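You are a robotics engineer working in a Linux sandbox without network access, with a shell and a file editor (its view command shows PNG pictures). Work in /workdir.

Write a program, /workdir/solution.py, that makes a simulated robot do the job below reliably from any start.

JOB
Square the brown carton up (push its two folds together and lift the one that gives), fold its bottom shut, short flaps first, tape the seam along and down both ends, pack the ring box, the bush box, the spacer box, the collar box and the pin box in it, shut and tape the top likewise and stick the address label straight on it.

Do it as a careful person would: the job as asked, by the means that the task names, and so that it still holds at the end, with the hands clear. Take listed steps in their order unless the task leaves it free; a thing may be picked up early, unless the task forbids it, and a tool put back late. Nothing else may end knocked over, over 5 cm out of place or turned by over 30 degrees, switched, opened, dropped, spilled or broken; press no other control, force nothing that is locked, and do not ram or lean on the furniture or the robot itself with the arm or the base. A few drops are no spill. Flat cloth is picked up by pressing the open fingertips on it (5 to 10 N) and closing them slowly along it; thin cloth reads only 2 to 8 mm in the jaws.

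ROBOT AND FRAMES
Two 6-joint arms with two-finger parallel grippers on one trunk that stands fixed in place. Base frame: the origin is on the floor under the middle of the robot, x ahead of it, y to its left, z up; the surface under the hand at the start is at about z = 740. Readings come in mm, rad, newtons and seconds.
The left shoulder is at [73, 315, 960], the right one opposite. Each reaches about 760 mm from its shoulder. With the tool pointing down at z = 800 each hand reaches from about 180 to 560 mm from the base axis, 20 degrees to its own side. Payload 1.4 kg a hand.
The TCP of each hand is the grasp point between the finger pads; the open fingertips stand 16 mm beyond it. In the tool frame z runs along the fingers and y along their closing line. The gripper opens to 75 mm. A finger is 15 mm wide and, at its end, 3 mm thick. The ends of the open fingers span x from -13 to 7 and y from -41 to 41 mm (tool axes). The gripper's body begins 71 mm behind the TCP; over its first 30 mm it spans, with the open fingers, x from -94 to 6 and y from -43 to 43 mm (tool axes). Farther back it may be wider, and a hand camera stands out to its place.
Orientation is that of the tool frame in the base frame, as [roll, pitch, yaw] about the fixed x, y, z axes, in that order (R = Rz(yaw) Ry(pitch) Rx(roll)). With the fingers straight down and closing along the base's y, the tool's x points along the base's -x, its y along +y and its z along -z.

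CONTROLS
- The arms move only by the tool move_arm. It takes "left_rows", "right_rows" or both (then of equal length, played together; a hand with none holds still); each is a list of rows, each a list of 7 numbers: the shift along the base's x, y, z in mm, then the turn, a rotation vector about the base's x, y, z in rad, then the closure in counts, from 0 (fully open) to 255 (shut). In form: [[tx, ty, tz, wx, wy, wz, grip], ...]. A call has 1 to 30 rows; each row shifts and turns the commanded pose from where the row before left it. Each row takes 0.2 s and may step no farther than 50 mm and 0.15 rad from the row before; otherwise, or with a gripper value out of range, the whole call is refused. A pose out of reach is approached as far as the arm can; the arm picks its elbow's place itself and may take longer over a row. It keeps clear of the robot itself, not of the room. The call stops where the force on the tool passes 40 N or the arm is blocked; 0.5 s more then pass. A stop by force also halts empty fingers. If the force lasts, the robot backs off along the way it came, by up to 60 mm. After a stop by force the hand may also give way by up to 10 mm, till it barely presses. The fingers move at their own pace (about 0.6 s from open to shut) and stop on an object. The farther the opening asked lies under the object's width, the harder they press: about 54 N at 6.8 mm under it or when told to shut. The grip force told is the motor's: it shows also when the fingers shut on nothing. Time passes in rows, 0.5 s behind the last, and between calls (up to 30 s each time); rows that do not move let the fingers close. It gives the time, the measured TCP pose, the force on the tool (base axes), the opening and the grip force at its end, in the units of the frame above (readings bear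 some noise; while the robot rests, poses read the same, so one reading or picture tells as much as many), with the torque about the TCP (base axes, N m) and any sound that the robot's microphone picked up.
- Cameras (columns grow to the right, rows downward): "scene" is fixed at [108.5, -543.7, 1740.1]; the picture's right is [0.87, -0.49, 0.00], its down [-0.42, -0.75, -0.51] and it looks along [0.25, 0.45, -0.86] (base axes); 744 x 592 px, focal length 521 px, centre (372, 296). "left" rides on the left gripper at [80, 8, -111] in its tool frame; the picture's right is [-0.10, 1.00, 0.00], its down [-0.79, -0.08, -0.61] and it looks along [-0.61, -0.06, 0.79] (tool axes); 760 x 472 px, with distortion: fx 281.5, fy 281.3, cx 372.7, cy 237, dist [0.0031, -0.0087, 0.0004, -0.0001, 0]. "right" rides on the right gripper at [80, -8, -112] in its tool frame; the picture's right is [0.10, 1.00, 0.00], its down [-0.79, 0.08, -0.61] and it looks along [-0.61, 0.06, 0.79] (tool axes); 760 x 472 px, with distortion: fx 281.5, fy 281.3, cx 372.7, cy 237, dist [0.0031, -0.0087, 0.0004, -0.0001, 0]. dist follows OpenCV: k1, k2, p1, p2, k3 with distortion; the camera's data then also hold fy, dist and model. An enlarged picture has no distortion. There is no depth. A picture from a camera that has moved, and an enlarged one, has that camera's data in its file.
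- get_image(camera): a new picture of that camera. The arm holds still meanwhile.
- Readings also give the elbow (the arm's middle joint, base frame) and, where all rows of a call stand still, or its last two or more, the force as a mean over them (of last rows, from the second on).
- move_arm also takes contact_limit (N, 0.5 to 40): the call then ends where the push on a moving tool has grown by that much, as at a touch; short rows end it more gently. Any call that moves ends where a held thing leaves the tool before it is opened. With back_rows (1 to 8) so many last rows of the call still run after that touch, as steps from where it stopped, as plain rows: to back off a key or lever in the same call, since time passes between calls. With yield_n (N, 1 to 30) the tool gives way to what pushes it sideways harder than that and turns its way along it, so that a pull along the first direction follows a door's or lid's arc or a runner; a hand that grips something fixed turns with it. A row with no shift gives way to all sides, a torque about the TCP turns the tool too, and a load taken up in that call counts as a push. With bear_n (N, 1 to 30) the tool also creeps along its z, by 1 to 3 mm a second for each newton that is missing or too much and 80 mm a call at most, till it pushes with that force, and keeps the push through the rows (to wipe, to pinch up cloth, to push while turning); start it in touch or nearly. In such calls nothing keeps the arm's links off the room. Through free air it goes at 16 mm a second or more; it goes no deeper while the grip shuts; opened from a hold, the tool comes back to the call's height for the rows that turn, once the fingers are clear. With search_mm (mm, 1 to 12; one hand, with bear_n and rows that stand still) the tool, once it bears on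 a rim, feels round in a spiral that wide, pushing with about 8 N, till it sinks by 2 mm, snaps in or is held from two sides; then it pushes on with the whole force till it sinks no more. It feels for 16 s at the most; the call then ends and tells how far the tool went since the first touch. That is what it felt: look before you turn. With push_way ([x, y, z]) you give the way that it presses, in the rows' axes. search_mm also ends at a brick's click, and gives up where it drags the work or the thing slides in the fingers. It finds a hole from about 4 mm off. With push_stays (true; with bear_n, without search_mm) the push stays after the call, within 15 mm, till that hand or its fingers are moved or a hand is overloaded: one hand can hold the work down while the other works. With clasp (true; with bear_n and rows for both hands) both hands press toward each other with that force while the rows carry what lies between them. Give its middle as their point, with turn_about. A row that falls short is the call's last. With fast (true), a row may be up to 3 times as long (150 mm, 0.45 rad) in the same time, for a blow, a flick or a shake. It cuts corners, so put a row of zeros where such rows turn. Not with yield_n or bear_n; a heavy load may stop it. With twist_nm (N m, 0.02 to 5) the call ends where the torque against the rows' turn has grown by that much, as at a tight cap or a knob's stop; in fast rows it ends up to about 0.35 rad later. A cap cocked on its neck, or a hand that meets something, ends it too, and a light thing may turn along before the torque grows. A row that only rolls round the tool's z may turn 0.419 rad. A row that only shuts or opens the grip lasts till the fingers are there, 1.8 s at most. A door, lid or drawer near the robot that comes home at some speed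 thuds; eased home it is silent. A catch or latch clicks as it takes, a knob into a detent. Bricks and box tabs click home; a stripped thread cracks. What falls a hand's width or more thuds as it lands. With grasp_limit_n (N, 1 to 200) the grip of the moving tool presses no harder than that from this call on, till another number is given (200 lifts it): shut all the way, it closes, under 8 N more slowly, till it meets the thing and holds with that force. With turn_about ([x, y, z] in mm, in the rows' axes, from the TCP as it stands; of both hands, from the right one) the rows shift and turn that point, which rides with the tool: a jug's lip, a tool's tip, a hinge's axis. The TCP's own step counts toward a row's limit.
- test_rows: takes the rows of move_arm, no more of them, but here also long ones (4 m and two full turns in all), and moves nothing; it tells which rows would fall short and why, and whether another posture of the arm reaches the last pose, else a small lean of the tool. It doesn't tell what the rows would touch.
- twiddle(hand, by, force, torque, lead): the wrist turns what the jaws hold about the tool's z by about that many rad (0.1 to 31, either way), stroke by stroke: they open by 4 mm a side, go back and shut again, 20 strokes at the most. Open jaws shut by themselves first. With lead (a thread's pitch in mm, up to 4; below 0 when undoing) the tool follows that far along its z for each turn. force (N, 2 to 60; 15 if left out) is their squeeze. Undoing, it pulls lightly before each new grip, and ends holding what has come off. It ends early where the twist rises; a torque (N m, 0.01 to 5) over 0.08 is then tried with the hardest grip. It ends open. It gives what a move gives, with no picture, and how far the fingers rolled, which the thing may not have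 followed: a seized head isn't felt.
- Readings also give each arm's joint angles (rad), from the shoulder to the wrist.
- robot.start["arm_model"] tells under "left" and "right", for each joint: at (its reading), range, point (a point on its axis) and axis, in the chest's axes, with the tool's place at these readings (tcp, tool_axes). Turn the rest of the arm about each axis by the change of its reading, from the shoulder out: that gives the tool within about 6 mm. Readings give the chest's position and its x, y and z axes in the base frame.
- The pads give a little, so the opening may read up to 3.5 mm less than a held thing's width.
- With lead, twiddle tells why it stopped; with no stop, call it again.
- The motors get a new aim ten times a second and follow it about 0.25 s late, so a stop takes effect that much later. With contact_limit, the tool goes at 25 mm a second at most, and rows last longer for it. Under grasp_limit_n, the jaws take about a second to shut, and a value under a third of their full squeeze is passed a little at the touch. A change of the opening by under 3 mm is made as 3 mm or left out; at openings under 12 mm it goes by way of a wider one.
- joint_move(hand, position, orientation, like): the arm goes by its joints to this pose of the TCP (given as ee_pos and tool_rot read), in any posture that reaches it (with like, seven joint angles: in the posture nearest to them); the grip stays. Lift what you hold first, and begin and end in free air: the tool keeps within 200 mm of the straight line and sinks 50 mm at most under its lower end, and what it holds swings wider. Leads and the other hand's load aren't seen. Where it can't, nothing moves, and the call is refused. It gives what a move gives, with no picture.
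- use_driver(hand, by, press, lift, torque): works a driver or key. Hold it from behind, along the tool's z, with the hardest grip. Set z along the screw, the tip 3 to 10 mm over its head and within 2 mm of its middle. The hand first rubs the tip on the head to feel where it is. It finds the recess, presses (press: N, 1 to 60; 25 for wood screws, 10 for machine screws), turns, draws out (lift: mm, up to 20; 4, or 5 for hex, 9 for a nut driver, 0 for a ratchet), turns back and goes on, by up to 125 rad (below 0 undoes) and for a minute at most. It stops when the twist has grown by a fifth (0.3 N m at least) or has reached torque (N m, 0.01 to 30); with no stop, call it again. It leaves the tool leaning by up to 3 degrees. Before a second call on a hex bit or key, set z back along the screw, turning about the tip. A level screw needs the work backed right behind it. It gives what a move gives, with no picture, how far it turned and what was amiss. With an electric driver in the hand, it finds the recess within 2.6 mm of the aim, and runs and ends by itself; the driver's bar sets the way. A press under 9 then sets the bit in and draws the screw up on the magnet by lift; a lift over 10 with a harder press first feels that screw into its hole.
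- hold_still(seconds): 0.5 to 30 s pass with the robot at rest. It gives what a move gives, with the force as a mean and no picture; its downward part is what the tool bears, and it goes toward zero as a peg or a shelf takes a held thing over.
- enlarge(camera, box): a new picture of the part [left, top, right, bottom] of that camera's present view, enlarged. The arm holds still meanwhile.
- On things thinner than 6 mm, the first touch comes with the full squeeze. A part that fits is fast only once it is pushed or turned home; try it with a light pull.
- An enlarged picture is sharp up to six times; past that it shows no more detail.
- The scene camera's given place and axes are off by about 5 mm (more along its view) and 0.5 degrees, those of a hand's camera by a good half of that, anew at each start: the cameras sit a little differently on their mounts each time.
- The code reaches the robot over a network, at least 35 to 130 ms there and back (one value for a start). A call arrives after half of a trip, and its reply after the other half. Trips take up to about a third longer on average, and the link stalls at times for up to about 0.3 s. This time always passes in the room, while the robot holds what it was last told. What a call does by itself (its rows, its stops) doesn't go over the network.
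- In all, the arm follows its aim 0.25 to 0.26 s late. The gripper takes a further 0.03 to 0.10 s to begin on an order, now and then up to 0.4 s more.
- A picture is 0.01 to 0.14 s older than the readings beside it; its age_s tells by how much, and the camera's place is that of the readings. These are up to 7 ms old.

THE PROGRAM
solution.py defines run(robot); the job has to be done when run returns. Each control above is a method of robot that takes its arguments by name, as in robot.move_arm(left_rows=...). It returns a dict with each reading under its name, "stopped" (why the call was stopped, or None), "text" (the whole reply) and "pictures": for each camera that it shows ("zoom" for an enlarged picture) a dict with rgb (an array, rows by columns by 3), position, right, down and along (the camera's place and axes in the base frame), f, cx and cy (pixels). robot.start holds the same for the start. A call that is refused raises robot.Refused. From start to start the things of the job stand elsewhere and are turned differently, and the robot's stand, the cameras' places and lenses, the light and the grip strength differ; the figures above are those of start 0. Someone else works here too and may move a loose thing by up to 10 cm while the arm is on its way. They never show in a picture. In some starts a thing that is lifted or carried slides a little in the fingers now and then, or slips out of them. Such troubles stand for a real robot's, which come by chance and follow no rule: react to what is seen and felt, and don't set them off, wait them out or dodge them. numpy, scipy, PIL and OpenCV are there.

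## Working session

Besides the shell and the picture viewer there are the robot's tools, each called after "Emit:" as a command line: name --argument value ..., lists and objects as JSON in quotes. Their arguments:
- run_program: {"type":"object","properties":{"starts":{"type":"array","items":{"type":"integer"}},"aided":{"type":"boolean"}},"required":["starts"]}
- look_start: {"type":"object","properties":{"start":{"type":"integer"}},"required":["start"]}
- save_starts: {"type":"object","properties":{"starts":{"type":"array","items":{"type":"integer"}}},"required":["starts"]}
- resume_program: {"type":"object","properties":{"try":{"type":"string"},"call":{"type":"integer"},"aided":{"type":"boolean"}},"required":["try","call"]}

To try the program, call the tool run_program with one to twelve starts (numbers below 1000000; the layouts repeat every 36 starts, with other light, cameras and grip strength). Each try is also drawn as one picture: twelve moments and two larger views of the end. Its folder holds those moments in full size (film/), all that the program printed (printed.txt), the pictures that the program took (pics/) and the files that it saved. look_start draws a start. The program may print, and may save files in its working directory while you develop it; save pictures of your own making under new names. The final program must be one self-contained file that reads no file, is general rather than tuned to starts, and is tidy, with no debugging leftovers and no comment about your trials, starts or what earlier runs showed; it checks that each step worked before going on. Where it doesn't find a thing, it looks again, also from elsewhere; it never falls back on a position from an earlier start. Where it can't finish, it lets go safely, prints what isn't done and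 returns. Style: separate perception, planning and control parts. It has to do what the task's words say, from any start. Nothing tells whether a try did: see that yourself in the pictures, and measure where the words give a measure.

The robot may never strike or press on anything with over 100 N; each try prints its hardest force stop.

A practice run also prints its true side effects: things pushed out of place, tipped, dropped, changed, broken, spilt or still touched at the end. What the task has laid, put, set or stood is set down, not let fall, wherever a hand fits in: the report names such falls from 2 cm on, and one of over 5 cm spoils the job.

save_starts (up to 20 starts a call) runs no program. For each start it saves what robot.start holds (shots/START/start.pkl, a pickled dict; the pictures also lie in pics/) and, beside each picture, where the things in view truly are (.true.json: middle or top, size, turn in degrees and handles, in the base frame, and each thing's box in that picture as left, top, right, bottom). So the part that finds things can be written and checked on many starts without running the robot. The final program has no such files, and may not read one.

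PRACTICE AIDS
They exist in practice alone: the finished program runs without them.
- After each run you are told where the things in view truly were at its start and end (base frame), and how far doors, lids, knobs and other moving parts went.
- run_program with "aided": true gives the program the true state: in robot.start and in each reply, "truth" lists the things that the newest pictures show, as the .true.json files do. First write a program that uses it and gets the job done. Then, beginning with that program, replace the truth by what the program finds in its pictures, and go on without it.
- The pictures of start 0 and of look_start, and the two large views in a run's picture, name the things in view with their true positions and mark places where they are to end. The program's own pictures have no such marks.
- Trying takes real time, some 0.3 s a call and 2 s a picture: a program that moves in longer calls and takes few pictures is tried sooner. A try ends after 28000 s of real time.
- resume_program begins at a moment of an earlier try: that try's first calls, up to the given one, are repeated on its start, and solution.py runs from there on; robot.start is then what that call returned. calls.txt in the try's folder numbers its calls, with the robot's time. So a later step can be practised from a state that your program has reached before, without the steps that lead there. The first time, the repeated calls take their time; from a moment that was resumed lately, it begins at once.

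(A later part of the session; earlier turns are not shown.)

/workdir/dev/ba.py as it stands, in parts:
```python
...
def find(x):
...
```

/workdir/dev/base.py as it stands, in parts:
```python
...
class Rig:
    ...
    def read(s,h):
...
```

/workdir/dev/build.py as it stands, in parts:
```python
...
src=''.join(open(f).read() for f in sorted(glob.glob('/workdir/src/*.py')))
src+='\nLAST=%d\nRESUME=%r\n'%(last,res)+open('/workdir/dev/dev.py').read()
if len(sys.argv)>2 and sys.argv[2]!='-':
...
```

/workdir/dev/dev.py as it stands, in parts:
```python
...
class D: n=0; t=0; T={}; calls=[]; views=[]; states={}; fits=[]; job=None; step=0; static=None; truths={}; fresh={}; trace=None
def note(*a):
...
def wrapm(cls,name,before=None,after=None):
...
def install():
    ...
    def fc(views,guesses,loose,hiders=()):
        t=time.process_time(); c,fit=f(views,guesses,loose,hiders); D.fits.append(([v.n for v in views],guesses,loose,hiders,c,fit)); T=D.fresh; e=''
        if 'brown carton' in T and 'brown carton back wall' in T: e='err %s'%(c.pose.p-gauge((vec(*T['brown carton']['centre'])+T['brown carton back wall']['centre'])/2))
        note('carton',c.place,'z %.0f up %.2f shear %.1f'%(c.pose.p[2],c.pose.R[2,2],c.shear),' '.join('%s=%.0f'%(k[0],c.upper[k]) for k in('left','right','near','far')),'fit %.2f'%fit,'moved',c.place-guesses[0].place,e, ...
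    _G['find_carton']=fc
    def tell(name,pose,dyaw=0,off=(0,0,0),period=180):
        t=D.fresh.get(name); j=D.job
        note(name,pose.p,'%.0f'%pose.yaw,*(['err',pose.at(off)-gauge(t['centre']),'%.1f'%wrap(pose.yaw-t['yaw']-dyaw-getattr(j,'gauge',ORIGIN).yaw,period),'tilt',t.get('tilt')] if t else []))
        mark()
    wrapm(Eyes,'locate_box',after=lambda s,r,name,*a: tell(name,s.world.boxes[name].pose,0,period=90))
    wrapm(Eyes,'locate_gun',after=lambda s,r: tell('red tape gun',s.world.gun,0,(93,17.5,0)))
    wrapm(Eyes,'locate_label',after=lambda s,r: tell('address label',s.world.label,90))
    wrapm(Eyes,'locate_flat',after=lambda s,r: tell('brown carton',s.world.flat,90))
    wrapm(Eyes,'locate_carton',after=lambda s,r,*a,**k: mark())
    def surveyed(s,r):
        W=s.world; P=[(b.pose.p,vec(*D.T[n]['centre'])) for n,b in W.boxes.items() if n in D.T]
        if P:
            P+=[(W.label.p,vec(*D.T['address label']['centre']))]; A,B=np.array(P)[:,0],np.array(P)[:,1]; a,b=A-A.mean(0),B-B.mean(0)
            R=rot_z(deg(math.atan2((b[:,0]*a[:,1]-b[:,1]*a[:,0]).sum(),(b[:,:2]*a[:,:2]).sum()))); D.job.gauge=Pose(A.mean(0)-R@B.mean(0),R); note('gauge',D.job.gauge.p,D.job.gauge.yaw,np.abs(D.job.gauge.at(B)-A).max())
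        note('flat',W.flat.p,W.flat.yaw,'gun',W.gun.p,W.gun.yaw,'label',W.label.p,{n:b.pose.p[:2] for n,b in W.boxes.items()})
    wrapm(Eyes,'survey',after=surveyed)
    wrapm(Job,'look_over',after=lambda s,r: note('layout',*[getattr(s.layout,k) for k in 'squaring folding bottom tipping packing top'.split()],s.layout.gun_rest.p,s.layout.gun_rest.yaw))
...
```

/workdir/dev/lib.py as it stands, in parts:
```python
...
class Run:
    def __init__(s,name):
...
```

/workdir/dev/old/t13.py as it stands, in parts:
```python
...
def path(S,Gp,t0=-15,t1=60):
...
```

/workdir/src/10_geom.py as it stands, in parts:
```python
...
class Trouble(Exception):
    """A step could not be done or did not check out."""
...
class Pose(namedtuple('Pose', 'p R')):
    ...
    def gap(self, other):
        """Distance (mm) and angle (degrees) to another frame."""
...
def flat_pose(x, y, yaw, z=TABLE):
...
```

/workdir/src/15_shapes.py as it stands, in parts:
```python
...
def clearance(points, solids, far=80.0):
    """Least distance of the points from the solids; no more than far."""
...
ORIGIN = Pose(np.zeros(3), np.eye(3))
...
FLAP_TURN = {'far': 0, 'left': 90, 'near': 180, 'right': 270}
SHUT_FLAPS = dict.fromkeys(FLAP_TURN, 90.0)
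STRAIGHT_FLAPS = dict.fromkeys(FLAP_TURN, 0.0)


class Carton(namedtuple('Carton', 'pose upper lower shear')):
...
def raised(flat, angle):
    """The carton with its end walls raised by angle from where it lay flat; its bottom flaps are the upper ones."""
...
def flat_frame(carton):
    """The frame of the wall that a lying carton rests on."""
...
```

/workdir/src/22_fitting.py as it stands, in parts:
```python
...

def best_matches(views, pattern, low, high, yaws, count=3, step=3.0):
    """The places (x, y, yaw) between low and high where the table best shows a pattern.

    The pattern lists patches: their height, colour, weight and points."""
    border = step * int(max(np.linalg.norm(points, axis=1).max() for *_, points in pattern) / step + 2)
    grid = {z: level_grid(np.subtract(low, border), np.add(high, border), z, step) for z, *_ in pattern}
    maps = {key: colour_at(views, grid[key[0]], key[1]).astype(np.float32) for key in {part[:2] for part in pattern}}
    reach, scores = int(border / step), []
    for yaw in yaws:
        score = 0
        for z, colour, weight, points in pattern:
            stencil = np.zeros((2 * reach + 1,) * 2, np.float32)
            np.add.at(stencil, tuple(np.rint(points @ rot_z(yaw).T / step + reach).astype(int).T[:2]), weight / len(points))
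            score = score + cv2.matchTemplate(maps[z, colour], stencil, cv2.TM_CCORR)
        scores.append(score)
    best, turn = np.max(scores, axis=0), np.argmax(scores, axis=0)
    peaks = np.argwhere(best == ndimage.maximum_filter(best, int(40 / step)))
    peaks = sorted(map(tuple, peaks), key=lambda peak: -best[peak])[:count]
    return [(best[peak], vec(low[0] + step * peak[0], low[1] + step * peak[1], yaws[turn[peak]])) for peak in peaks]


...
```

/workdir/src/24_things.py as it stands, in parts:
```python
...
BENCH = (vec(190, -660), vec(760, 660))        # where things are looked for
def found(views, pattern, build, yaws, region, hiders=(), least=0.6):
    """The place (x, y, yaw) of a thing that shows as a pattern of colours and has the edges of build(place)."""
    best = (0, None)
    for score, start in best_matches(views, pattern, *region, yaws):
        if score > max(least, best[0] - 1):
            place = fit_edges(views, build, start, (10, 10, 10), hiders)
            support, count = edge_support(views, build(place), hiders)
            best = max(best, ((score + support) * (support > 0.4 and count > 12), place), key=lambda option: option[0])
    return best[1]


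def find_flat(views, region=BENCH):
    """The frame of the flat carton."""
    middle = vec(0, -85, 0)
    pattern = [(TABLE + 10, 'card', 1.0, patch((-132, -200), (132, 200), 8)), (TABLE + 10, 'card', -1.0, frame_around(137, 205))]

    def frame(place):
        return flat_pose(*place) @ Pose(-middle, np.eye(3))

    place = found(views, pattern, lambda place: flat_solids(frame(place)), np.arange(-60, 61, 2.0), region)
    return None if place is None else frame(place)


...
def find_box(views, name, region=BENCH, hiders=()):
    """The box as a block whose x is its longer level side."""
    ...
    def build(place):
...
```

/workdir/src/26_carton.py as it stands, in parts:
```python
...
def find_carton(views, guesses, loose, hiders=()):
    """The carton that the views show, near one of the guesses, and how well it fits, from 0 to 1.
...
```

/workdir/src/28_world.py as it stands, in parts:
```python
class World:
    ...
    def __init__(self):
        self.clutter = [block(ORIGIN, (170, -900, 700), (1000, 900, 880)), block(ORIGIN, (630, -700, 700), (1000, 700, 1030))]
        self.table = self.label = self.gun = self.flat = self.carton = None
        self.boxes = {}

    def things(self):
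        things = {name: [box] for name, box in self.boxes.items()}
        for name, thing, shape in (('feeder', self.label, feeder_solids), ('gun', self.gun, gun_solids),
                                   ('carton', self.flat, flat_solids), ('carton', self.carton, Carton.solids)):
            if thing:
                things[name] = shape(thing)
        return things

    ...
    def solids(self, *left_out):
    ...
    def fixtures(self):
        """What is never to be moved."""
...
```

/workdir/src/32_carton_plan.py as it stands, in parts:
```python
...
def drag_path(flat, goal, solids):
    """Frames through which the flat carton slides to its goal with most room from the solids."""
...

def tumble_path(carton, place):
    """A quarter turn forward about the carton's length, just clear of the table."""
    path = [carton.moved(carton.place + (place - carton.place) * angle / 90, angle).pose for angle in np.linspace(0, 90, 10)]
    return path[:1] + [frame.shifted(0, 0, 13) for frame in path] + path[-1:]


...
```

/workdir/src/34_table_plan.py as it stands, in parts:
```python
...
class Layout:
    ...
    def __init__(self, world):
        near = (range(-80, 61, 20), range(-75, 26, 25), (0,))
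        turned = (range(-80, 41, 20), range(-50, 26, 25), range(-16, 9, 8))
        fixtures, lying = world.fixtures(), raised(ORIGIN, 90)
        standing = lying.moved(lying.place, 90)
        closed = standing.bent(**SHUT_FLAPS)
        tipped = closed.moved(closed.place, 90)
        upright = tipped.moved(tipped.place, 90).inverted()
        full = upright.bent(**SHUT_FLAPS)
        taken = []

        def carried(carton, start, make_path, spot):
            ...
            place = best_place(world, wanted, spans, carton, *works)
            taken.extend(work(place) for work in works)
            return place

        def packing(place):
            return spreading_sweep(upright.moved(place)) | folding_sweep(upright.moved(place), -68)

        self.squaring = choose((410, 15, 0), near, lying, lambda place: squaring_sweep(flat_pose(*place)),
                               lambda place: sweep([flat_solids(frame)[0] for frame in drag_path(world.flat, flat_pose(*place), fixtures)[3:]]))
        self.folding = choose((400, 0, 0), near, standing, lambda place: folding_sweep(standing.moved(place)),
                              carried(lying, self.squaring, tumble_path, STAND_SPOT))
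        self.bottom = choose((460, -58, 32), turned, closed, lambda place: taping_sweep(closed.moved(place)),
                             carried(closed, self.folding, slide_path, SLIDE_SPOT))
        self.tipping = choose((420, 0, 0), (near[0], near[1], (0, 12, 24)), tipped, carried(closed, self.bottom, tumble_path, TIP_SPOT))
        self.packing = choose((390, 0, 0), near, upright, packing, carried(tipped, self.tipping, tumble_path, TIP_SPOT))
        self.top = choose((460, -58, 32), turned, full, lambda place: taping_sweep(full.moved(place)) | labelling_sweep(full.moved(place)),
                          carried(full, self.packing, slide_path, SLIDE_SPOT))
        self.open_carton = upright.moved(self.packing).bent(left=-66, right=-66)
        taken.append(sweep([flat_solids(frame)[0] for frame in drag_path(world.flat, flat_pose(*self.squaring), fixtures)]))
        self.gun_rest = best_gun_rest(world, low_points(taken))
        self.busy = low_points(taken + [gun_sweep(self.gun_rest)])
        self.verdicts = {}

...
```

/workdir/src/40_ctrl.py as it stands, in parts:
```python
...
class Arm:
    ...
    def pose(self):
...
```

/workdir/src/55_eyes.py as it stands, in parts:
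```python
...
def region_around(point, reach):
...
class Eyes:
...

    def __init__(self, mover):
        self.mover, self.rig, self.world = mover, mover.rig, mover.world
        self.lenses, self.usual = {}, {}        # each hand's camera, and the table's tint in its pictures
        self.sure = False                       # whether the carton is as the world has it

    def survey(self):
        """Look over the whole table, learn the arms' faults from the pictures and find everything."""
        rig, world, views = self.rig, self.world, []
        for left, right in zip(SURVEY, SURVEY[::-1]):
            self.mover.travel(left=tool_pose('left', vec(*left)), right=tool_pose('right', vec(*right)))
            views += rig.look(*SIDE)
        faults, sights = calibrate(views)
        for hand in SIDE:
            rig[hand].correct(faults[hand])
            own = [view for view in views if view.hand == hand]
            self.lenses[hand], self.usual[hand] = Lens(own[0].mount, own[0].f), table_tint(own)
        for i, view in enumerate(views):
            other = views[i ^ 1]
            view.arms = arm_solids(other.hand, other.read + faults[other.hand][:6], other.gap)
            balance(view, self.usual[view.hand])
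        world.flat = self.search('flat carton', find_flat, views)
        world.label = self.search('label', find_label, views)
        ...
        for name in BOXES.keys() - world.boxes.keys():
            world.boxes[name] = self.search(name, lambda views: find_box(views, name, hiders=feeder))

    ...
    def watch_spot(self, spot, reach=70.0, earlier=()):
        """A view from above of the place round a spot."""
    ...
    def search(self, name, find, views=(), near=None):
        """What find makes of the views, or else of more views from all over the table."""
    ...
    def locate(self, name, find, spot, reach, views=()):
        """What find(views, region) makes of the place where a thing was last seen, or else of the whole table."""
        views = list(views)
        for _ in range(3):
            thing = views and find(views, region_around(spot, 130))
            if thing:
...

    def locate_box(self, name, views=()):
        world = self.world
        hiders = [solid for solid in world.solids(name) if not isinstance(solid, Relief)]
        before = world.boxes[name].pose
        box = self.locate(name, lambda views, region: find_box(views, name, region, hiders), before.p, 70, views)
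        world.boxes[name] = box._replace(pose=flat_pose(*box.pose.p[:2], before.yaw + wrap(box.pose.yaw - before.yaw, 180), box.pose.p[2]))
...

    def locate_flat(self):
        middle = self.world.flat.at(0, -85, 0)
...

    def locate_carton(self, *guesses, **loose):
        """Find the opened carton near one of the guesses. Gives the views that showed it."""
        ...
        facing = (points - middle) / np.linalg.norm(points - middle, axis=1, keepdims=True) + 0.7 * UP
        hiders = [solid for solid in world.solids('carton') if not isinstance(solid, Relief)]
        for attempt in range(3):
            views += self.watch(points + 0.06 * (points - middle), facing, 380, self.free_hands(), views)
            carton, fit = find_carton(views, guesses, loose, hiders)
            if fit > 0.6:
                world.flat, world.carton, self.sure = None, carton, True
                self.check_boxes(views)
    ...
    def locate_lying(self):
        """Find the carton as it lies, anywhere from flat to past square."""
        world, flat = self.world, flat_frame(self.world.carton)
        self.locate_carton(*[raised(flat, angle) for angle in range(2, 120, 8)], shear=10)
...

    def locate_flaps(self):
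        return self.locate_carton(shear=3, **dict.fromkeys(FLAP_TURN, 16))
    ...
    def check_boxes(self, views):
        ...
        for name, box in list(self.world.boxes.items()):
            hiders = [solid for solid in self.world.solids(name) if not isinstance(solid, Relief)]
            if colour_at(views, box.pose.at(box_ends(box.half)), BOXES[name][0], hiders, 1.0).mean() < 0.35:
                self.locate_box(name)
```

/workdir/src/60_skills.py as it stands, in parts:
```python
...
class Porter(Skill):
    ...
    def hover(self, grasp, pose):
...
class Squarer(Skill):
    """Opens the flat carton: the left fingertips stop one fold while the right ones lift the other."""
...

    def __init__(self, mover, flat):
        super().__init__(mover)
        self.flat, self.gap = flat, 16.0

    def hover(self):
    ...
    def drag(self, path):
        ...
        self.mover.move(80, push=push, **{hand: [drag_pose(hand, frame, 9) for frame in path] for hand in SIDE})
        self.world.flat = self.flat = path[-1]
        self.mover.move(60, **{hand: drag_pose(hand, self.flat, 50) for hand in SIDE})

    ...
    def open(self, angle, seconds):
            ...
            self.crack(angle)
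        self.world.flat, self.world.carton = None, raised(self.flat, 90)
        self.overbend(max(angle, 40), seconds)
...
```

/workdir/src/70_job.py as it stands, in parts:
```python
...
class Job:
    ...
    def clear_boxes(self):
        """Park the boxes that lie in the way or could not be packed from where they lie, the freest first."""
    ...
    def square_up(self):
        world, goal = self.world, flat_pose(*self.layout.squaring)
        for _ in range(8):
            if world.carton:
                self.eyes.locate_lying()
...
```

```bash
cd /workdir; mkdir -p bak; cp -r src bak/src_062; cat > dev/ed.py <<'E'
def sub(f,*pairs):
    f='/workdir/'+(f if '/' in f else 'src/'+[x for x in __import__('os').listdir('/workdir/src') if x.startswith(f)][0]); s=open(f).read()
    for a,b in zip(pairs[::2],pairs[1::2]):
        assert s.count(a)==1,(f,s.count(a),a); s=s.replace(a,b)
    open(f,'w').write(s)
def cut(f,a,b,new):
    "replace from the start of a up to the start of b (None: the end)"
    f='/workdir/'+(f if '/' in f else 'src/'+[x for x in __import__('os').listdir('/workdir/src') if x.startswith(f)][0]); s=open(f).read()
    assert s.count(a)==1,(f,s.count(a),a); i=s.index(a); j=len(s) if b is None else s.index(b,i+1); open(f,'w').write(s[:i]+new+s[j:])
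E
python3 - <<'E'
exec(open('/workdir/dev/ed.py').read())
sub('24',"""    for score, start in best_matches(views, pattern, *region, yaws):
        if score > max(least, best[0] - 1):
""","""    for score, start in best_matches(views, pattern, *region, yaws):
        if score > max(least, best[0] - 1) and clearance(build(start)[0].pose.p[None], hiders) > 4:
""",
'''    """The frame of the flat carton."""''','''    """The carton as it lies flat."""''',
"    return None if place is None else frame(place)\n","    return None if place is None else find_carton(views, [raised(frame(place), FLAT)], {'shear': 0.5})[0]\n")
sub('22',"yaws, count=3, step","yaws, count=5, step")
sub('15',"STRAIGHT_FLAPS = dict.fromkeys(FLAP_TURN, 0.0)\n","STRAIGHT_FLAPS = dict.fromkeys(FLAP_TURN, 0.0)\nFLAT = 2.0      # how far the end walls are raised while the carton lies flat\n")
sub('28',"self.gun = self.flat = self.carton","self.gun = self.carton",
"('carton', self.flat, flat_solids), ('carton'","('carton'")
sub('34',"        fixtures, lying = world.fixtures(), raised(ORIGIN, 90)","        fixtures, flat, lying = world.fixtures(), flat_frame(world.carton), raised(ORIGIN, 90)",
"drag_path(world.flat, flat_pose(*place)","drag_path(flat, flat_pose(*place)","drag_path(world.flat, flat_pose(*self","drag_path(flat, flat_pose(*self")
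sub('55',"world.flat = self.search","world.carton = self.search",
"        hiders = [solid for solid in world.solids(name) if not isinstance(solid, Relief)]\n        before = world.boxes[name].pose\n","        before, hiders = world.boxes[name].pose, world.solids(name)\n",
"        hiders = [solid for solid in world.solids('carton') if not isinstance(solid, Relief)]\n","",
"find_carton(views, guesses, loose, hiders)","find_carton(views, guesses, loose, world.solids('carton'))",
"world.flat, world.carton, self.sure = None, carton, True","world.carton, self.sure = carton, True",
"            hiders = [solid for solid in self.world.solids(name) if not isinstance(solid, Relief)]\n","",
"BOXES[name][0], hiders, 1.0)","BOXES[name][0], self.world.solids(name), 1.0)",
"lambda views: find_box(views, name, hiders=feeder))","lambda views: find_box(views, name, hiders=world.solids()))")
cut('55',"        views = list(views)\n","    def locate_box","""        region = region_around(spot, 130)
        thing, views = views and find(views, region), []
        while not thing and len(views) < 3:
            views += self.watch_spot(spot, reach, views)
            thing = find(views, region)
        return thing or self.search(name, lambda views: find(views, BENCH), views, spot)

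""")
cut('55',"    def locate_flat","    def locate_carton","")
cut('55',"        world, flat = self.world, flat_frame","    def locate_flaps","""        flat = flat_frame(self.world.carton)
        self.locate_carton(*[raised(flat, angle) for angle in np.arange(FLAT, 120, 8)], shear=10)

""")
sub('60',"        self.world.flat = self.flat = path[-1]\n","        self.flat, self.world.carton = path[-1], raised(path[-1], FLAT)\n",
"self.world.flat, self.world.carton = None, raised(self.flat, 90)","self.world.carton = raised(self.flat, 90)",
"    def __init__(self, mover, flat):\n        super().__init__(mover)\n        self.flat, self.gap = flat, 16.0","    def __init__(self, mover):\n        super().__init__(mover)\n        self.flat, self.gap = flat_frame(self.world.carton), 16.0")
cut('70',"        for _ in range(8):\n            if world.carton:","    def tumble","""        if world.carton.shear < -80:
            Squarer(self.mover).hover()
        for _ in range(8):
            self.eyes.locate_lying()
            self.clear_boxes()
            squarer, short = Squarer(self.mover), -world.carton.shear
            distance, angle = squarer.flat.gap(goal)
            if short < 3.5:
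                return
            if short < 80:
                squarer.open(90 - short, min(7.0, 0.4 * short))
            elif distance < 14 and angle < 5:
                squarer.open(FLAT, 7.0)
            else:
                squarer.drag(drag_path(squarer.flat, goal, world.solids('carton')))
        raise Trouble('the carton does not stay square')

""")
sub('dev/dev.py',"    wrapm(Eyes,'locate_flat',after=lambda s,r: tell('brown carton',s.world.flat,90))\n","","note('flat',W.flat.p,W.flat.yaw,","note('flat',flat_frame(W.carton).p,'%.1f'%flat_frame(W.carton).yaw,")
E
grep -n "world.flat\|locate_flat" src/*; python3 dev/build.py 14
```

```text
(no output)
```

Emit:
run_program --starts '[6,0,13,1,8,20]' --aided true

```text
start 6: the program ran to its end; ended at 580 s after 296 calls; force stops 0; side effects: order gun is still touched; picture: runs/063_start6/film.png
truly, at the start (base frame, mm): brown carton middle [502.0, 14.0, 742.0], turned -88.0 degrees; ring box middle [533.0, 234.0, 760.0], turned -174.0 degrees; brown carton inside top [457.0, 13.0, 828.0], turned -88.0 degrees; bush box middle [364.0, 417.0, 757.0], turned -82.0 degrees; spacer box middle [357.0, 302.0, 755.0], turned 174.0 degrees; collar box middle [513.0, 358.0, 756.0], turned 44.0 degrees; pin box middle [321.0, -524.0, 754.0], turned 103.0 degrees; address label middle [632.0, 310.0, 815.0], turned -103.0 degrees; red tape gun middle [484.0, -373.0, 769.0], turned -3.0 degrees; brown carton right bottom flap middle [417.0, -193.0, 745.0], turned to -0.0 degrees (shut 90.0, open 0.0); brown carton back bottom flap middle [412.0, -158.0, 752.0], turned to 0.0 degrees (shut 90.0, open 0.0); delivery note pad middle [530.0, 470.0, 746.0], turned -93.0 degrees; twine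 spool middle [610.0, -570.0, 785.0], turned -90.0 degrees; brown carton back wall middle [506.0, -156.0, 752.0], turned to 178.0 degrees (shut 90.0, open 0.0); brown carton right top flap middle [597.0, -188.0, 745.0], turned to -0.0 degrees (shut 90.0, open 0.0)
truly, at the end (base frame, mm): brown carton middle [355.0, -82.0, 876.0], turned -66.0 degrees; ring box middle [421.0, 359.0, 760.0], turned 29.0 degrees; brown carton inside top [434.0, -47.0, 921.0], turned -66.0 degrees; bush box middle [364.0, 417.0, 757.0], turned -82.0 degrees; spacer box middle [328.0, 499.0, 755.0], turned 180.0 degrees; collar box middle [513.0, 358.0, 756.0], turned 44.0 degrees; pin box middle [455.0, -481.0, 754.0], turned 0.0 degrees; address label middle [632.0, 310.0, 815.0], turned -103.0 degrees; brown carton left bottom flap middle [402.0, 22.0, 921.0], turned to 92.6 degrees (shut 90.0, open 0.0); brown carton front bottom flap middle [394.0, -65.0, 929.0], turned to 87.8 degrees (shut 90.0, open 0.0); red tape gun middle [370.0, 186.0, 1038.0], turned -59.0 degrees; brown carton left wall middle [385.0, 62.0, 876.0], turned to 87.7 degrees (shut 90.0, open 0.0); brown carton back bottom flap middle [476.0, -35.0, 929.0], turned to 87.5 degrees (shut 90.0, open 0.0); brown carton right bottom flap middle [469.0, -121.0, 921.0], turned to 92.4 degrees (shut 90.0, open 0.0); brown carton back wall middle [516.0, -17.0, 876.0], turned to 92.3 degrees (shut 90.0, open 0.0); brown carton left top flap middle [386.0, 61.0, 787.0], turned to 1.2 degrees (shut 90.0, open 0.0)
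truly, parts that move: brown carton right bottom flap turns from 90 (shut) to 0 (open) degrees: -0 at the start, -0 to 172 on the way, 92.4 at the end; brown carton back bottom flap turns from 90 (shut) to 0 (open) degrees: 0 at the start, 0 to 90.3 on the way, 87.5 at the end; brown carton back wall turns from 90 (shut) to 0 (open) degrees: 178 at the start, 45 to 178 on the way, 92.3 at the end; brown carton right top flap turns from 90 (shut) to 0 (open) degrees: -0 at the start, -0 to -0 on the way, -0 at the end; brown carton left bottom flap turns from 90 (shut) to 0 (open) degrees: 0 at the start, 0 to 172 on the way, 92.6 at the end; brown carton front bottom flap turns from 90 (shut) to 0 (open) degrees: 0 at the start, 0 to 90.3 on the way, 87.8 at the end; brown carton left wall turns from 90 (shut) to 0 (open) degrees: 2 at the start, 2 to 135 on the way, 87.7 at the end; brown carton left top flap turns from 90 (shut) to 0 (open) degrees: 0 at the start, 0 to 1.8 on the way, 1.2 at the end
tape the bottom: out of reach
tape the bottom: no free way for the right hand
tape the bottom: no free way for the right hand
tape the bottom: no free way for the right hand
FAILED tape the bottom

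start 0: the program ran to its end; ended at 674 s after 396 calls; force stops 0; side effects: none; picture: runs/063_start0/film.png
truly, at the start (base frame, mm): brown carton middle [436.0, 46.0, 742.0], turned -91.0 degrees; ring box middle [445.0, 283.0, 760.0], turned -51.0 degrees; brown carton inside top [391.0, 47.0, 828.0], turned -91.0 degrees; bush box middle [304.0, 273.0, 757.0], turned 76.0 degrees; spacer box middle [423.0, 403.0, 755.0], turned -173.0 degrees; collar box middle [344.0, 436.0, 756.0], turned -77.0 degrees; pin box middle [389.0, -514.0, 754.0], turned -132.0 degrees; address label middle [550.0, 335.0, 815.0], turned -90.0 degrees; red tape gun middle [451.0, -323.0, 769.0], turned -11.0 degrees; delivery note pad middle [480.0, 520.0, 746.0], turned -93.0 degrees; brown carton right bottom flap middle [343.0, -158.0, 745.0], turned to -0.0 degrees (shut 90.0, open 0.0); twine spool middle [560.0, -520.0, 785.0], turned -90.0 degrees; brown carton back bottom flap middle [340.0, -123.0, 752.0], turned to 0.0 degrees (shut 90.0, open 0.0); brown carton right wall middle [433.0, -159.0, 745.0], turned to 2.0 degrees (shut 90.0, open 0.0); brown carton back wall middle [434.0, -124.0, 752.0], turned to 178.0 degrees (shut 90.0, open 0.0); brown carton back top flap middle [527.0, -125.0, 752.0], turned to 0.0 degrees (shut 90.0, open 0.0)
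truly, at the end (base frame, mm): brown carton middle [413.0, -89.0, 876.0], turned -40.0 degrees; ring box middle [445.0, 283.0, 760.0], turned -51.0 degrees; brown carton inside top [469.0, -23.0, 921.0], turned -40.0 degrees; bush box middle [290.0, 532.0, 757.0], turned 90.0 degrees; spacer box middle [423.0, 403.0, 755.0], turned -173.0 degrees; collar box middle [344.0, 436.0, 756.0], turned -77.0 degrees; pin box middle [423.0, -485.0, 754.0], turned 179.0 degrees; address label middle [550.0, 335.0, 815.0], turned -90.0 degrees; brown carton front bottom flap middle [424.0, -76.0, 967.0], turned to 23.8 degrees (shut 90.0, open 0.0); brown carton left wall middle [378.0, 54.0, 876.0], turned to 87.9 degrees (shut 90.0, open 0.0); brown carton left bottom flap middle [410.0, 25.0, 922.0], turned to 92.0 degrees (shut 90.0, open 0.0); brown carton back bottom flap middle [508.0, 14.0, 955.0], turned to 49.8 degrees (shut 90.0, open 0.0); brown carton right bottom flap middle [532.0, -75.0, 922.0], turned to 91.9 degrees (shut 90.0, open 0.0); brown carton left top flap middle [379.0, 53.0, 787.0], turned to 1.0 degrees (shut 90.0, open 0.0); brown carton back wall middle [530.0, 39.0, 876.0], turned to 92.1 degrees (shut 90.0, open 0.0); brown carton right wall middle [564.0, -104.0, 876.0], turned to 87.9 degrees (shut 90.0, open 0.0)
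truly, parts that move: brown carton right bottom flap turns from 90 (shut) to 0 (open) degrees: -0 at the start, -0 to 172 on the way, 91.9 at the end; brown carton back bottom flap turns from 90 (shut) to 0 (open) degrees: 0 at the start, -0.7 to 90.4 on the way, 49.8 at the end; brown carton right wall turns from 90 (shut) to 0 (open) degrees: 2 at the start, 2 to 92.3 on the way, 87.9 at the end; brown carton back wall turns from 90 (shut) to 0 (open) degrees: 178 at the start, 45 to 178 on the way, 92.1 at the end; brown carton back top flap turns from 90 (shut) to 0 (open) degrees: 0 at the start, -3.2 to 7.8 on the way, 0.7 at the end; brown carton left bottom flap turns from 90 (shut) to 0 (open) degrees: 0 at the start, 0 to 172 on the way, 92 at the end; brown carton front bottom flap turns from 90 (shut) to 0 (open) degrees: 0 at the start, -0.8 to 52.8 on the way, 23.8 at the end; brown carton left wall turns from 90 (shut) to 0 (open) degrees: 2 at the start, 2 to 135 on the way, 87.9 at the end
fold the bottom shut: the flaps do not stay folded
fold the bottom shut: the flaps do not stay folded
fold the bottom shut: the flaps do not stay folded
fold the bottom shut: the right hand cannot clasp the carton
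FAILED fold the bottom shut

start 13: the program ran to its end; ended at 224 s after 137 calls; force stops 0; side effects: none; picture: runs/063_start13/film.png
truly, at the start (base frame, mm): brown carton middle [375.0, 135.0, 742.0], turned -90.0 degrees; ring box middle [392.0, 317.0, 760.0], turned 78.0 degrees; brown carton inside top [330.0, 135.0, 828.0], turned -90.0 degrees; bush box middle [224.0, 469.0, 757.0], turned -28.0 degrees; spacer box middle [563.0, 213.0, 755.0], turned -28.0 degrees; collar box middle [413.0, 473.0, 756.0], turned -84.0 degrees; pin box middle [344.0, -390.0, 754.0], turned 96.0 degrees; address label middle [525.0, 380.0, 815.0], turned -90.0 degrees; brown carton back bottom flap middle [281.0, -35.0, 752.0], turned to 0.0 degrees (shut 90.0, open 0.0); brown carton back wall middle [375.0, -35.0, 752.0], turned to 178.0 degrees (shut 90.0, open 0.0); brown carton front bottom flap middle [281.0, 135.0, 742.0], turned to 0.0 degrees (shut 90.0, open 0.0); brown carton left bottom flap middle [285.0, 170.0, 749.0], turned to 0.0 degrees (shut 90.0, open 0.0); brown carton back top flap middle [469.0, -35.0, 752.0], turned to 0.0 degrees (shut 90.0, open 0.0); brown carton left wall middle [375.0, 170.0, 749.0], turned to 2.0 degrees (shut 90.0, open 0.0); brown carton front top flap middle [469.0, 135.0, 742.0], turned to 0.0 degrees (shut 90.0, open 0.0); brown carton left top flap middle [465.0, 170.0, 749.0], turned to 0.0 degrees (shut 90.0, open 0.0)
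truly, at the end (base frame, mm): brown carton middle [375.0, 135.0, 742.0], turned -90.0 degrees; ring box middle [348.0, 428.0, 760.0], turned 90.0 degrees; brown carton inside top [330.0, 135.0, 828.0], turned -90.0 degrees; bush box middle [224.0, 469.0, 757.0], turned -28.0 degrees; spacer box middle [264.0, 373.0, 755.0], turned 0.0 degrees; collar box middle [249.0, 586.0, 756.0], turned -89.0 degrees; pin box middle [344.0, -390.0, 754.0], turned 96.0 degrees; address label middle [525.0, 380.0, 815.0], turned -90.0 degrees; brown carton left bottom flap middle [285.0, 170.0, 749.0], turned to 0.0 degrees (shut 90.0, open 0.0); red tape gun middle [399.0, -273.0, 769.0], turned 5.0 degrees; brown carton left wall middle [375.0, 170.0, 749.0], turned to 2.0 degrees (shut 90.0, open 0.0); brown carton front bottom flap middle [281.0, 135.0, 742.0], turned to 0.0 degrees (shut 90.0, open 0.0); delivery note pad middle [430.0, 570.0, 746.0], turned -93.0 degrees; brown carton right bottom flap middle [285.0, -70.0, 745.0], turned to -0.0 degrees (shut 90.0, open 0.0); brown carton left top flap middle [465.0, 170.0, 749.0], turned to 0.0 degrees (shut 90.0, open 0.0); label feeder middle [551.0, 380.0, 777.0], turned -90.0 degrees
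truly, parts that move: brown carton back bottom flap turns from 90 (shut) to 0 (open) degrees: 0 at the start, 0 to 0 on the way, 0 at the end; brown carton back wall turns from 90 (shut) to 0 (open) degrees: 178 at the start, 178 to 178 on the way, 178 at the end; brown carton front bottom flap turns from 90 (shut) to 0 (open) degrees: 0 at the start, 0 to 0 on the way, 0 at the end; brown carton left bottom flap turns from 90 (shut) to 0 (open) degrees: 0 at the start, 0 to 0 on the way, 0 at the end; brown carton back top flap turns from 90 (shut) to 0 (open) degrees: 0 at the start, 0 to 0 on the way, 0 at the end; brown carton left wall turns from 90 (shut) to 0 (open) degrees: 2 at the start, 2 to 2 on the way, 2 at the end; brown carton front top flap turns from 90 (shut) to 0 (open) degrees: 0 at the start, 0 to 0 on the way, 0 at the end; brown carton left top flap turns from 90 (shut) to 0 (open) degrees: 0 at the start, 0 to 0 on the way, 0 at the end
make room: out of reach
make room: out of reach
make room: out of reach
make room: out of reach
FAILED make room

start 1: the program ran to its end; ended at 509 s after 272 calls; force stops 1, the hardest at 40 N; side effects: order gun is still touched; picture: runs/063_start1/film.png
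truly, at the start (base frame, mm): brown carton middle [441.0, 65.0, 742.0], turned -90.0 degrees; ring box middle [463.0, 315.0, 760.0], turned 2.0 degrees; brown carton inside top [397.0, 65.0, 828.0], turned -90.0 degrees; bush box middle [372.0, 427.0, 757.0], turned 162.0 degrees; spacer box middle [546.0, 300.0, 755.0], turned 70.0 degrees; collar box middle [467.0, 410.0, 756.0], turned 5.0 degrees; pin box middle [531.0, -488.0, 754.0], turned 36.0 degrees; address label middle [664.0, 286.0, 815.0], turned -88.0 degrees; brown carton back bottom flap middle [347.0, -105.0, 752.0], turned to 0.0 degrees (shut 90.0, open 0.0); brown carton front bottom flap middle [347.0, 65.0, 742.0], turned to 0.0 degrees (shut 90.0, open 0.0); brown carton right bottom flap middle [350.0, -140.0, 745.0], turned to -0.0 degrees (shut 90.0, open 0.0); brown carton left bottom flap middle [352.0, 100.0, 749.0], turned to 0.0 degrees (shut 90.0, open 0.0); brown carton back wall middle [440.0, -105.0, 752.0], turned to 178.0 degrees (shut 90.0, open 0.0); brown carton left wall middle [441.0, 100.0, 749.0], turned to 2.0 degrees (shut 90.0, open 0.0); brown carton back top flap middle [534.0, -106.0, 752.0], turned to 0.0 degrees (shut 90.0, open 0.0); brown carton front top flap middle [535.0, 64.0, 742.0], turned to 0.0 degrees (shut 90.0, open 0.0)
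truly, at the end (base frame, mm): brown carton middle [401.0, -92.0, 876.0], turned -55.0 degrees; ring box middle [376.0, 533.0, 760.0], turned 1.0 degrees; brown carton inside top [472.0, -43.0, 921.0], turned -55.0 degrees; bush box middle [372.0, 427.0, 757.0], turned 162.0 degrees; spacer box middle [546.0, 300.0, 755.0], turned 70.0 degrees; collar box middle [467.0, 410.0, 756.0], turned 5.0 degrees; pin box middle [531.0, -488.0, 754.0], turned 36.0 degrees; address label middle [664.0, 286.0, 815.0], turned -88.0 degrees; red tape gun middle [321.0, 164.0, 1022.0], turned -54.0 degrees; brown carton left bottom flap middle [428.0, 19.0, 921.0], turned to 92.8 degrees (shut 90.0, open 0.0); brown carton front bottom flap middle [436.0, -67.0, 927.0], turned to 90.3 degrees (shut 90.0, open 0.0); brown carton back bottom flap middle [512.0, -23.0, 927.0], turned to 90.3 degrees (shut 90.0, open 0.0); brown carton right bottom flap middle [520.0, -109.0, 921.0], turned to 93.5 degrees (shut 90.0, open 0.0); brown carton left wall middle [405.0, 55.0, 876.0], turned to 87.8 degrees (shut 90.0, open 0.0); brown carton back wall middle [547.0, 2.0, 876.0], turned to 92.2 degrees (shut 90.0, open 0.0); brown carton right wall middle [543.0, -145.0, 876.0], turned to 87.8 degrees (shut 90.0, open 0.0)
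truly, parts that move: brown carton back bottom flap turns from 90 (shut) to 0 (open) degrees: 0 at the start, -1.5 to 90.4 on the way, 90.3 at the end; brown carton front bottom flap turns from 90 (shut) to 0 (open) degrees: 0 at the start, -1.3 to 90.3 on the way, 90.3 at the end; brown carton right bottom flap turns from 90 (shut) to 0 (open) degrees: -0 at the start, -0 to 172 on the way, 93.5 at the end; brown carton left bottom flap turns from 90 (shut) to 0 (open) degrees: 0 at the start, 0 to 172 on the way, 92.8 at the end; brown carton back wall turns from 90 (shut) to 0 (open) degrees: 178 at the start, 45 to 178 on the way, 92.2 at the end; brown carton left wall turns from 90 (shut) to 0 (open) degrees: 2 at the start, 2 to 135 on the way, 87.8 at the end; brown carton back top flap turns from 90 (shut) to 0 (open) degrees: 0 at the start, -0.1 to 1.8 on the way, 1.8 at the end; brown carton front top flap turns from 90 (shut) to 0 (open) degrees: 0 at the start, 0 to 0.9 on the way, 0.4 at the end
square the carton up: stopped in row 7 (left hand): the force on the tool passed its limit at 40 N (the readings are from after the stop); the commanded pose is now the measured one
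tape the bottom: out of reach
tape the bottom: no free way for the right hand
tape the bottom: no free way for the right hand
tape the bottom: no free way for the right hand
FAILED tape the bottom

start 8: the program ran to its end; ended at 223 s after 131 calls; force stops 0; side effects: none; picture: runs/063_start8/film.png
truly, at the start (base frame, mm): brown carton middle [466.0, 133.0, 742.0], turned -111.0 degrees; ring box middle [255.0, 135.0, 760.0], turned 33.0 degrees; brown carton inside top [425.0, 150.0, 828.0], turned -111.0 degrees; bush box middle [316.0, 396.0, 757.0], turned -111.0 degrees; spacer box middle [221.0, 374.0, 755.0], turned -151.0 degrees; collar box middle [249.0, 534.0, 756.0], turned 107.0 degrees; pin box middle [304.0, -455.0, 754.0], turned 131.0 degrees; address label middle [459.0, 372.0, 815.0], turned -98.0 degrees; red tape gun middle [375.0, -278.0, 769.0], turned 1.0 degrees; label feeder middle [485.0, 369.0, 777.0], turned -98.0 degrees; twine spool middle [510.0, -470.0, 785.0], turned -90.0 degrees; brown carton left bottom flap middle [395.0, 199.0, 749.0], turned to 0.0 degrees (shut 90.0, open 0.0); brown carton front bottom flap middle [379.0, 167.0, 742.0], turned to 0.0 degrees (shut 90.0, open 0.0); delivery note pad middle [430.0, 570.0, 746.0], turned -93.0 degrees; brown carton left wall middle [479.0, 166.0, 749.0], turned to 2.0 degrees (shut 90.0, open 0.0); brown carton right wall middle [392.0, -58.0, 745.0], turned to 2.0 degrees (shut 90.0, open 0.0)
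truly, at the end (base frame, mm): brown carton middle [466.0, 133.0, 742.0], turned -111.0 degrees; ring box middle [239.0, 274.0, 760.0], turned 120.0 degrees; brown carton inside top [425.0, 150.0, 828.0], turned -111.0 degrees; bush box middle [316.0, 396.0, 757.0], turned -111.0 degrees; spacer box middle [216.0, 611.0, 755.0], turned -90.0 degrees; collar box middle [249.0, 534.0, 756.0], turned 107.0 degrees; pin box middle [366.0, -439.0, 754.0], turned 150.0 degrees; address label middle [459.0, 372.0, 815.0], turned -98.0 degrees; red tape gun middle [375.0, -278.0, 769.0], turned 1.0 degrees; delivery note pad middle [430.0, 570.0, 746.0], turned -93.0 degrees; brown carton right wall middle [392.0, -58.0, 745.0], turned to 2.0 degrees (shut 90.0, open 0.0); brown carton right bottom flap middle [308.0, -25.0, 745.0], turned to -0.0 degrees (shut 90.0, open 0.0); twine spool middle [510.0, -470.0, 785.0], turned -90.0 degrees; brown carton right top flap middle [475.0, -90.0, 745.0], turned to -0.0 degrees (shut 90.0, open 0.0); brown carton back wall middle [404.0, -25.0, 752.0], turned to 178.0 degrees (shut 90.0, open 0.0); brown carton back bottom flap middle [317.0, 9.0, 752.0], turned to 0.0 degrees (shut 90.0, open 0.0)
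truly, parts that move: brown carton left bottom flap turns from 90 (shut) to 0 (open) degrees: 0 at the start, 0 to 0 on the way, 0 at the end; brown carton front bottom flap turns from 90 (shut) to 0 (open) degrees: 0 at the start, 0 to 0 on the way, 0 at the end; brown carton left wall turns from 90 (shut) to 0 (open) degrees: 2 at the start, 2 to 2 on the way, 2 at the end; brown carton right wall turns from 90 (shut) to 0 (open) degrees: 2 at the start, 2 to 2 on the way, 2 at the end; brown carton back bottom flap turns from 90 (shut) to 0 (open) degrees: 0 at the start, 0 to 0 on the way, 0 at the end; brown carton right bottom flap turns from 90 (shut) to 0 (open) degrees: -0 at the start, -0 to -0 on the way, -0 at the end; brown carton back wall turns from 90 (shut) to 0 (open) degrees: 178 at the start, 178 to 178 on the way, 178 at the end; brown carton left top flap turns from 90 (shut) to 0 (open) degrees: 0 at the start, 0 to 0 on the way, 0 at the end
make room: out of reach
make room: out of reach
make room: out of reach
make room: out of reach
FAILED make room

start 20: the program ran to its end; ended at 673 s after 348 calls; force stops 0; side effects: order gun is still touched; picture: runs/063_start20/film.png
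truly, at the start (base frame, mm): brown carton middle [475.0, 35.0, 742.0], turned -90.0 degrees; ring box middle [414.0, 338.0, 760.0], turned -42.0 degrees; brown carton inside top [430.0, 35.0, 828.0], turned -90.0 degrees; bush box middle [318.0, 325.0, 757.0], turned 21.0 degrees; spacer box middle [679.0, 63.0, 755.0], turned 90.0 degrees; collar box middle [660.0, 167.0, 756.0], turned 77.0 degrees; pin box middle [439.0, -548.0, 754.0], turned 110.0 degrees; address label middle [625.0, 280.0, 815.0], turned -90.0 degrees; brown carton back bottom flap middle [381.0, -135.0, 752.0], turned to 0.0 degrees (shut 90.0, open 0.0); brown carton front bottom flap middle [381.0, 35.0, 742.0], turned to 0.0 degrees (shut 90.0, open 0.0); brown carton back wall middle [475.0, -135.0, 752.0], turned to 178.0 degrees (shut 90.0, open 0.0); brown carton left bottom flap middle [385.0, 70.0, 749.0], turned to 0.0 degrees (shut 90.0, open 0.0); brown carton left wall middle [475.0, 70.0, 749.0], turned to 2.0 degrees (shut 90.0, open 0.0); brown carton back top flap middle [569.0, -135.0, 752.0], turned to 0.0 degrees (shut 90.0, open 0.0); brown carton front top flap middle [569.0, 35.0, 742.0], turned to 0.0 degrees (shut 90.0, open 0.0); brown carton left top flap middle [565.0, 70.0, 749.0], turned to 0.0 degrees (shut 90.0, open 0.0)
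truly, at the end (base frame, mm): brown carton middle [372.0, -93.0, 876.0], turned -60.0 degrees; ring box middle [355.0, 471.0, 760.0], turned -30.0 degrees; brown carton inside top [447.0, -50.0, 921.0], turned -60.0 degrees; bush box middle [311.0, 371.0, 757.0], turned 0.0 degrees; spacer box middle [679.0, 63.0, 755.0], turned 90.0 degrees; collar box middle [459.0, 379.0, 756.0], turned 178.0 degrees; pin box middle [459.0, -499.0, 754.0], turned 150.0 degrees; address label middle [625.0, 280.0, 815.0], turned -90.0 degrees; red tape gun middle [259.0, 58.0, 1088.0], turned -59.0 degrees; brown carton front bottom flap middle [409.0, -71.0, 927.0], turned to 89.7 degrees (shut 90.0, open 0.0); brown carton back bottom flap middle [482.0, -22.0, 928.0], turned to 89.3 degrees (shut 90.0, open 0.0); brown carton left bottom flap middle [407.0, 23.0, 914.0], turned to 102.2 degrees (shut 90.0, open 0.0); brown carton right bottom flap middle [484.0, -117.0, 914.0], turned to 102.9 degrees (shut 90.0, open 0.0); brown carton back wall middle [519.0, -1.0, 876.0], turned to 87.8 degrees (shut 90.0, open 0.0); brown carton left wall middle [385.0, 59.0, 876.0], turned to 92.2 degrees (shut 90.0, open 0.0); brown carton right wall middle [506.0, -152.0, 876.0], turned to 92.2 degrees (shut 90.0, open 0.0)
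truly, parts that move: brown carton back bottom flap turns from 90 (shut) to 0 (open) degrees: 0 at the start, -1.3 to 90.6 on the way, 89.3 at the end; brown carton front bottom flap turns from 90 (shut) to 0 (open) degrees: 0 at the start, -1.4 to 90.4 on the way, 89.7 at the end; brown carton back wall turns from 90 (shut) to 0 (open) degrees: 178 at the start, 45 to 178 on the way, 87.8 at the end; brown carton left bottom flap turns from 90 (shut) to 0 (open) degrees: 0 at the start, 0 to 172 on the way, 102.2 at the end; brown carton left wall turns from 90 (shut) to 0 (open) degrees: 2 at the start, 2 to 135 on the way, 92.2 at the end; brown carton back top flap turns from 90 (shut) to 0 (open) degrees: 0 at the start, -0.6 to 1.5 on the way, 1.5 at the end; brown carton front top flap turns from 90 (shut) to 0 (open) degrees: 0 at the start, -8.5 to 0.6 on the way, -8.5 at the end; brown carton left top flap turns from 90 (shut) to 0 (open) degrees: 0 at the start, 0 to 2.8 on the way, 1.1 at the end
make room: the grasp missed
fold the bottom shut: out of reach
fold the bottom shut: no free way for the left hand
fold the bottom shut: no free way for the left hand
tape the bottom: out of reach
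tape the bottom: no free way for the right hand
tape the bottom: no free way for the right hand
tape the bottom: no free way for the right hand
FAILED tape the bottom
```

```bash
cd /workdir; awk '$1>=175' runs/063_start6/trace.txt | cut -c1-200 | grep -v squeeze | head -70; echo; grep -A3 -B3 '!' runs/063_start13/trace.txt | cut -c1-220 | head -30;  grep -A1 -B2 '!' runs/063_start8/trace.txt | cut -c1-220 | head -12
```

```text
 183   320s carton [418.2 -25.1   0.4] z 826 up 0.00 shear 0.9 l=-0 r=-0 n=0 f=-0 fit 0.96 moved [-0.7 88.6 -0.3] err [ 3.8 -1.3 -2.1] | bb=0 lb=0 rb=0 bt=-0 ft=0 lt=1 rt=-0 bw=88 lw=92 rw=92 0.2s
 183   320s == 3 fold the bottom shut
 183   320s > carry  (0, 35)
 197   350s carton [370.5 -52.6  -0.9] z 876 up 1.00 shear -0.0 l=-0 r=-0 n=1 f=-0 fit 0.97 moved [-9.5 -2.6 -0.9]  | bb=0 fb=1 lb=2 rb=0 lt=1 rt=-0 lw=89 rw=89 0.2s
 197   350s > crease_shorts ['left', 'right']
 208   373s carton [372.6 -52.7   0.4] z 875 up 1.00 shear -0.1 l=94 r=94 n=2 f=-18 fit 0.96 moved [ 2.1 -0.1  1.2]  | bb=0 fb=1 lb=93 rb=93 lt=1 rt=-0 lw=90 rw=90 0.2s
 208   373s > crease_longs
 220   397s carton [404.8 -44.1   3. ] z 878 up 1.00 shear -3.9 l=95 r=96 n=12 f=10 fit 0.40 moved [32.2  8.5  2.6] err [-16.6 -18.8   2.4] | bb=29 fb=15 lb=93 rb=93 lt=1 bw=92 lw=88 rw=88 0.3s
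 224   400s carton [425.1 -26.8  24.4] z 876 up 1.00 shear -1.5 l=95 r=93 n=17 f=35 fit 0.97 moved [52.5 25.9 24. ] err [ 3.7 -1.5 -0.1] | bb=29 fb=15 lb=93 rb=93 lt=1 bw=92 lw=88 rw=88 0.4s
 224   400s > crease_longs
 230   411s   !! reach right [ 417.6 -145.9 1052.5] [   7.7   24.6   64.9   95.7   38.8 -116.4] -7.7
 231   414s   !! reach right [ 417.7 -146.9 1051.6] [   7.7   24.3   65.3   95.2   39.2 -116.2] -7.2
 235   417s carton [423.6 -26.9  30.9] z 879 up 1.00 shear -3.3 l=97 r=95 n=46 f=51 fit 0.94 moved [-1.6 -0.1  6.5] err [ 3.6 -0.6  3. ] | bb=49 fb=48 lb=93 rb=93 rt=-0 bw=92 lw=88 rw=88 0.2s
 235   417s == 4 tape the bottom
 235   417s > carry  (0, 15) 11.0
 250   444s carton [453.3 -59.5  29.3] z 879 up 1.00 shear -3.0 l=97 r=95 n=47 f=50 fit 0.94 moved [-6.7 -1.5 -2.7] err [ 4.8 -0.8  2.5] | bb=49 fb=48 lb=93 rb=93 ft=-0 lt=1 bw=92 lw=88 0.2s
 255   452s red tape gun [ 360.1 -468.5  769. ] -100 err [-2.3  1.2  0. ] 1.2 tilt 0
 255   452s > pick right lean 0 gap 50 [ 360.1 -468.5  769. ]/-100  4.0 [ 358.1 -569.6  769. ]
 261   465s    gap 21.8
 261   465s > hold_flaps
 270   482s > first_end
 271   484s    roll (-160, -54.0, -15.0)  [-158.4   -0.4  -57.5]
 274   489s   ! heard: rip
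 274   489s    roll (-134.7, -54.0, -15.0) [2. 0.] [-135.3   -3.4  -52.2]
 275   491s    roll (-134.7, -10, -15.0) (2.5, 0) [-133.1    3.3  -17.1]
 276   493s    roll (-98, 20, -15.0)  [-93.6   0.1  19.1]
 276   493s > along_seam
 277   494s   ! heard: snap, rip
 277   494s    roll (-100, 12, -12) [ 0. -2.] [-99.2   4.1   4. ]
 278   497s    roll (-50, 12, -10) (0.5, -2.5) [-46.    4.8   4.6]
 282   513s   ! heard: snap, rip, rip, rip, rip
 283   515s   ! heard: rip
 283   515s    roll (113, 12, 30) (0.5, -6.5) [108.8   1.9   7.5]
 283   515s > second_end
 284   520s    roll (146, -14, 62.0)  [147.2  -0.4 -14.7]
 288   529s   ! left hand out of reach, approached as far as the arm can: row 3 (row 3: the arm would meet the other arm; short by 18.0 mm and 0.052 rad)
 288   529s PRINT tape the bottom: out of reach
 288   529s > recover
 290   533s   ! right hand out of reach, approached as far as the arm can: row 3 (row 3: the arm would meet the other arm; short by 14.0 mm and 0.017 rad)
 291   533s > put right lean 0 gap 50 [ 370. -460.  769.]/-100
 291   533s PRINT tape the bottom: no free way for the right hand
 291   533s > recover
 292   556s   ! right hand out of reach, approached as far as the arm can: row 3 (row 3: the arm would meet the other arm; short by 4.0 mm and 0.0 rad)
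 293   556s > put right lean 0 gap 50 [ 370. -460.  769.]/-100
 293   556s PRINT tape the bottom: no free way for the right hand
 293   556s > recover
 294   580s > put right lean 0 gap 50 [ 370. -460.  769.]/-100
 294   580s PRINT tape the bottom: no free way for the right hand
 294   580s PRINT FAILED tape the bottom

 107   180s > pick left lean 12 gap 68 [554.1 210.6 755. ]/62  2.5 [554.1 210.6 755. ]
 114   190s    gap 45.6
 114   190s > put left lean 12 gap 68 [256. 370. 755.]/90
 125   208s   ! right hand out of reach, approached as far as the arm can: row 5 (row 5: the arm would meet the robot's body; short by 7.0 mm and 0.052 rad)
 125   208s PRINT make room: out of reach
 125   208s > recover
 129   213s   ! right hand out of reach, approached as far as the arm can: row 5 (row 5: the arm would meet the robot's body; short by 5.0 mm and 0.035 rad)
 129   213s PRINT make room: out of reach
 129   213s > recover
 133   218s   ! right hand out of reach, approached as far as the arm can: row 5 (row 5: the arm would meet the robot's body; short by 6.0 mm and 0.035 rad)
 133   218s PRINT make room: out of reach
 133   218s > recover
 137   224s   ! right hand out of reach, approached as far as the arm can: row 5 (row 5: the arm would meet the robot's body; short by 6.0 mm and 0.052 rad)
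 137   224s PRINT make room: out of reach
 137   224s PRINT FAILED make room
 109   192s    gap 65.8
 109   192s > put left lean 0 gap 75 [214. 608. 755.]/180
 119   209s   ! right hand out of reach, approached as far as the arm can: row 4 (row 4: the arm would meet the robot's body; short by 15.0 mm and 0.087 rad)
 119   209s PRINT make room: out of reach
 119   209s > recover
 123   214s   ! right hand out of reach, approached as far as the arm can: row 4 (row 4: the arm would meet the robot's body; short by 11.0 mm and 0.07 rad)
 123   214s PRINT make room: out of reach
 123   214s > recover
 127   218s   ! right hand out of reach, approached as far as the arm can: row 4 (row 4: the arm would meet the robot's body; short by 13.0 mm and 0.07 rad)
 127   218s PRINT make room: out of reach
 127   218s > recover
 131   223s   ! right hand out of reach, approached as far as the arm can: row 4 (row 4: the arm would meet the robot's body; short by 13.0 mm and 0.07 rad)
```

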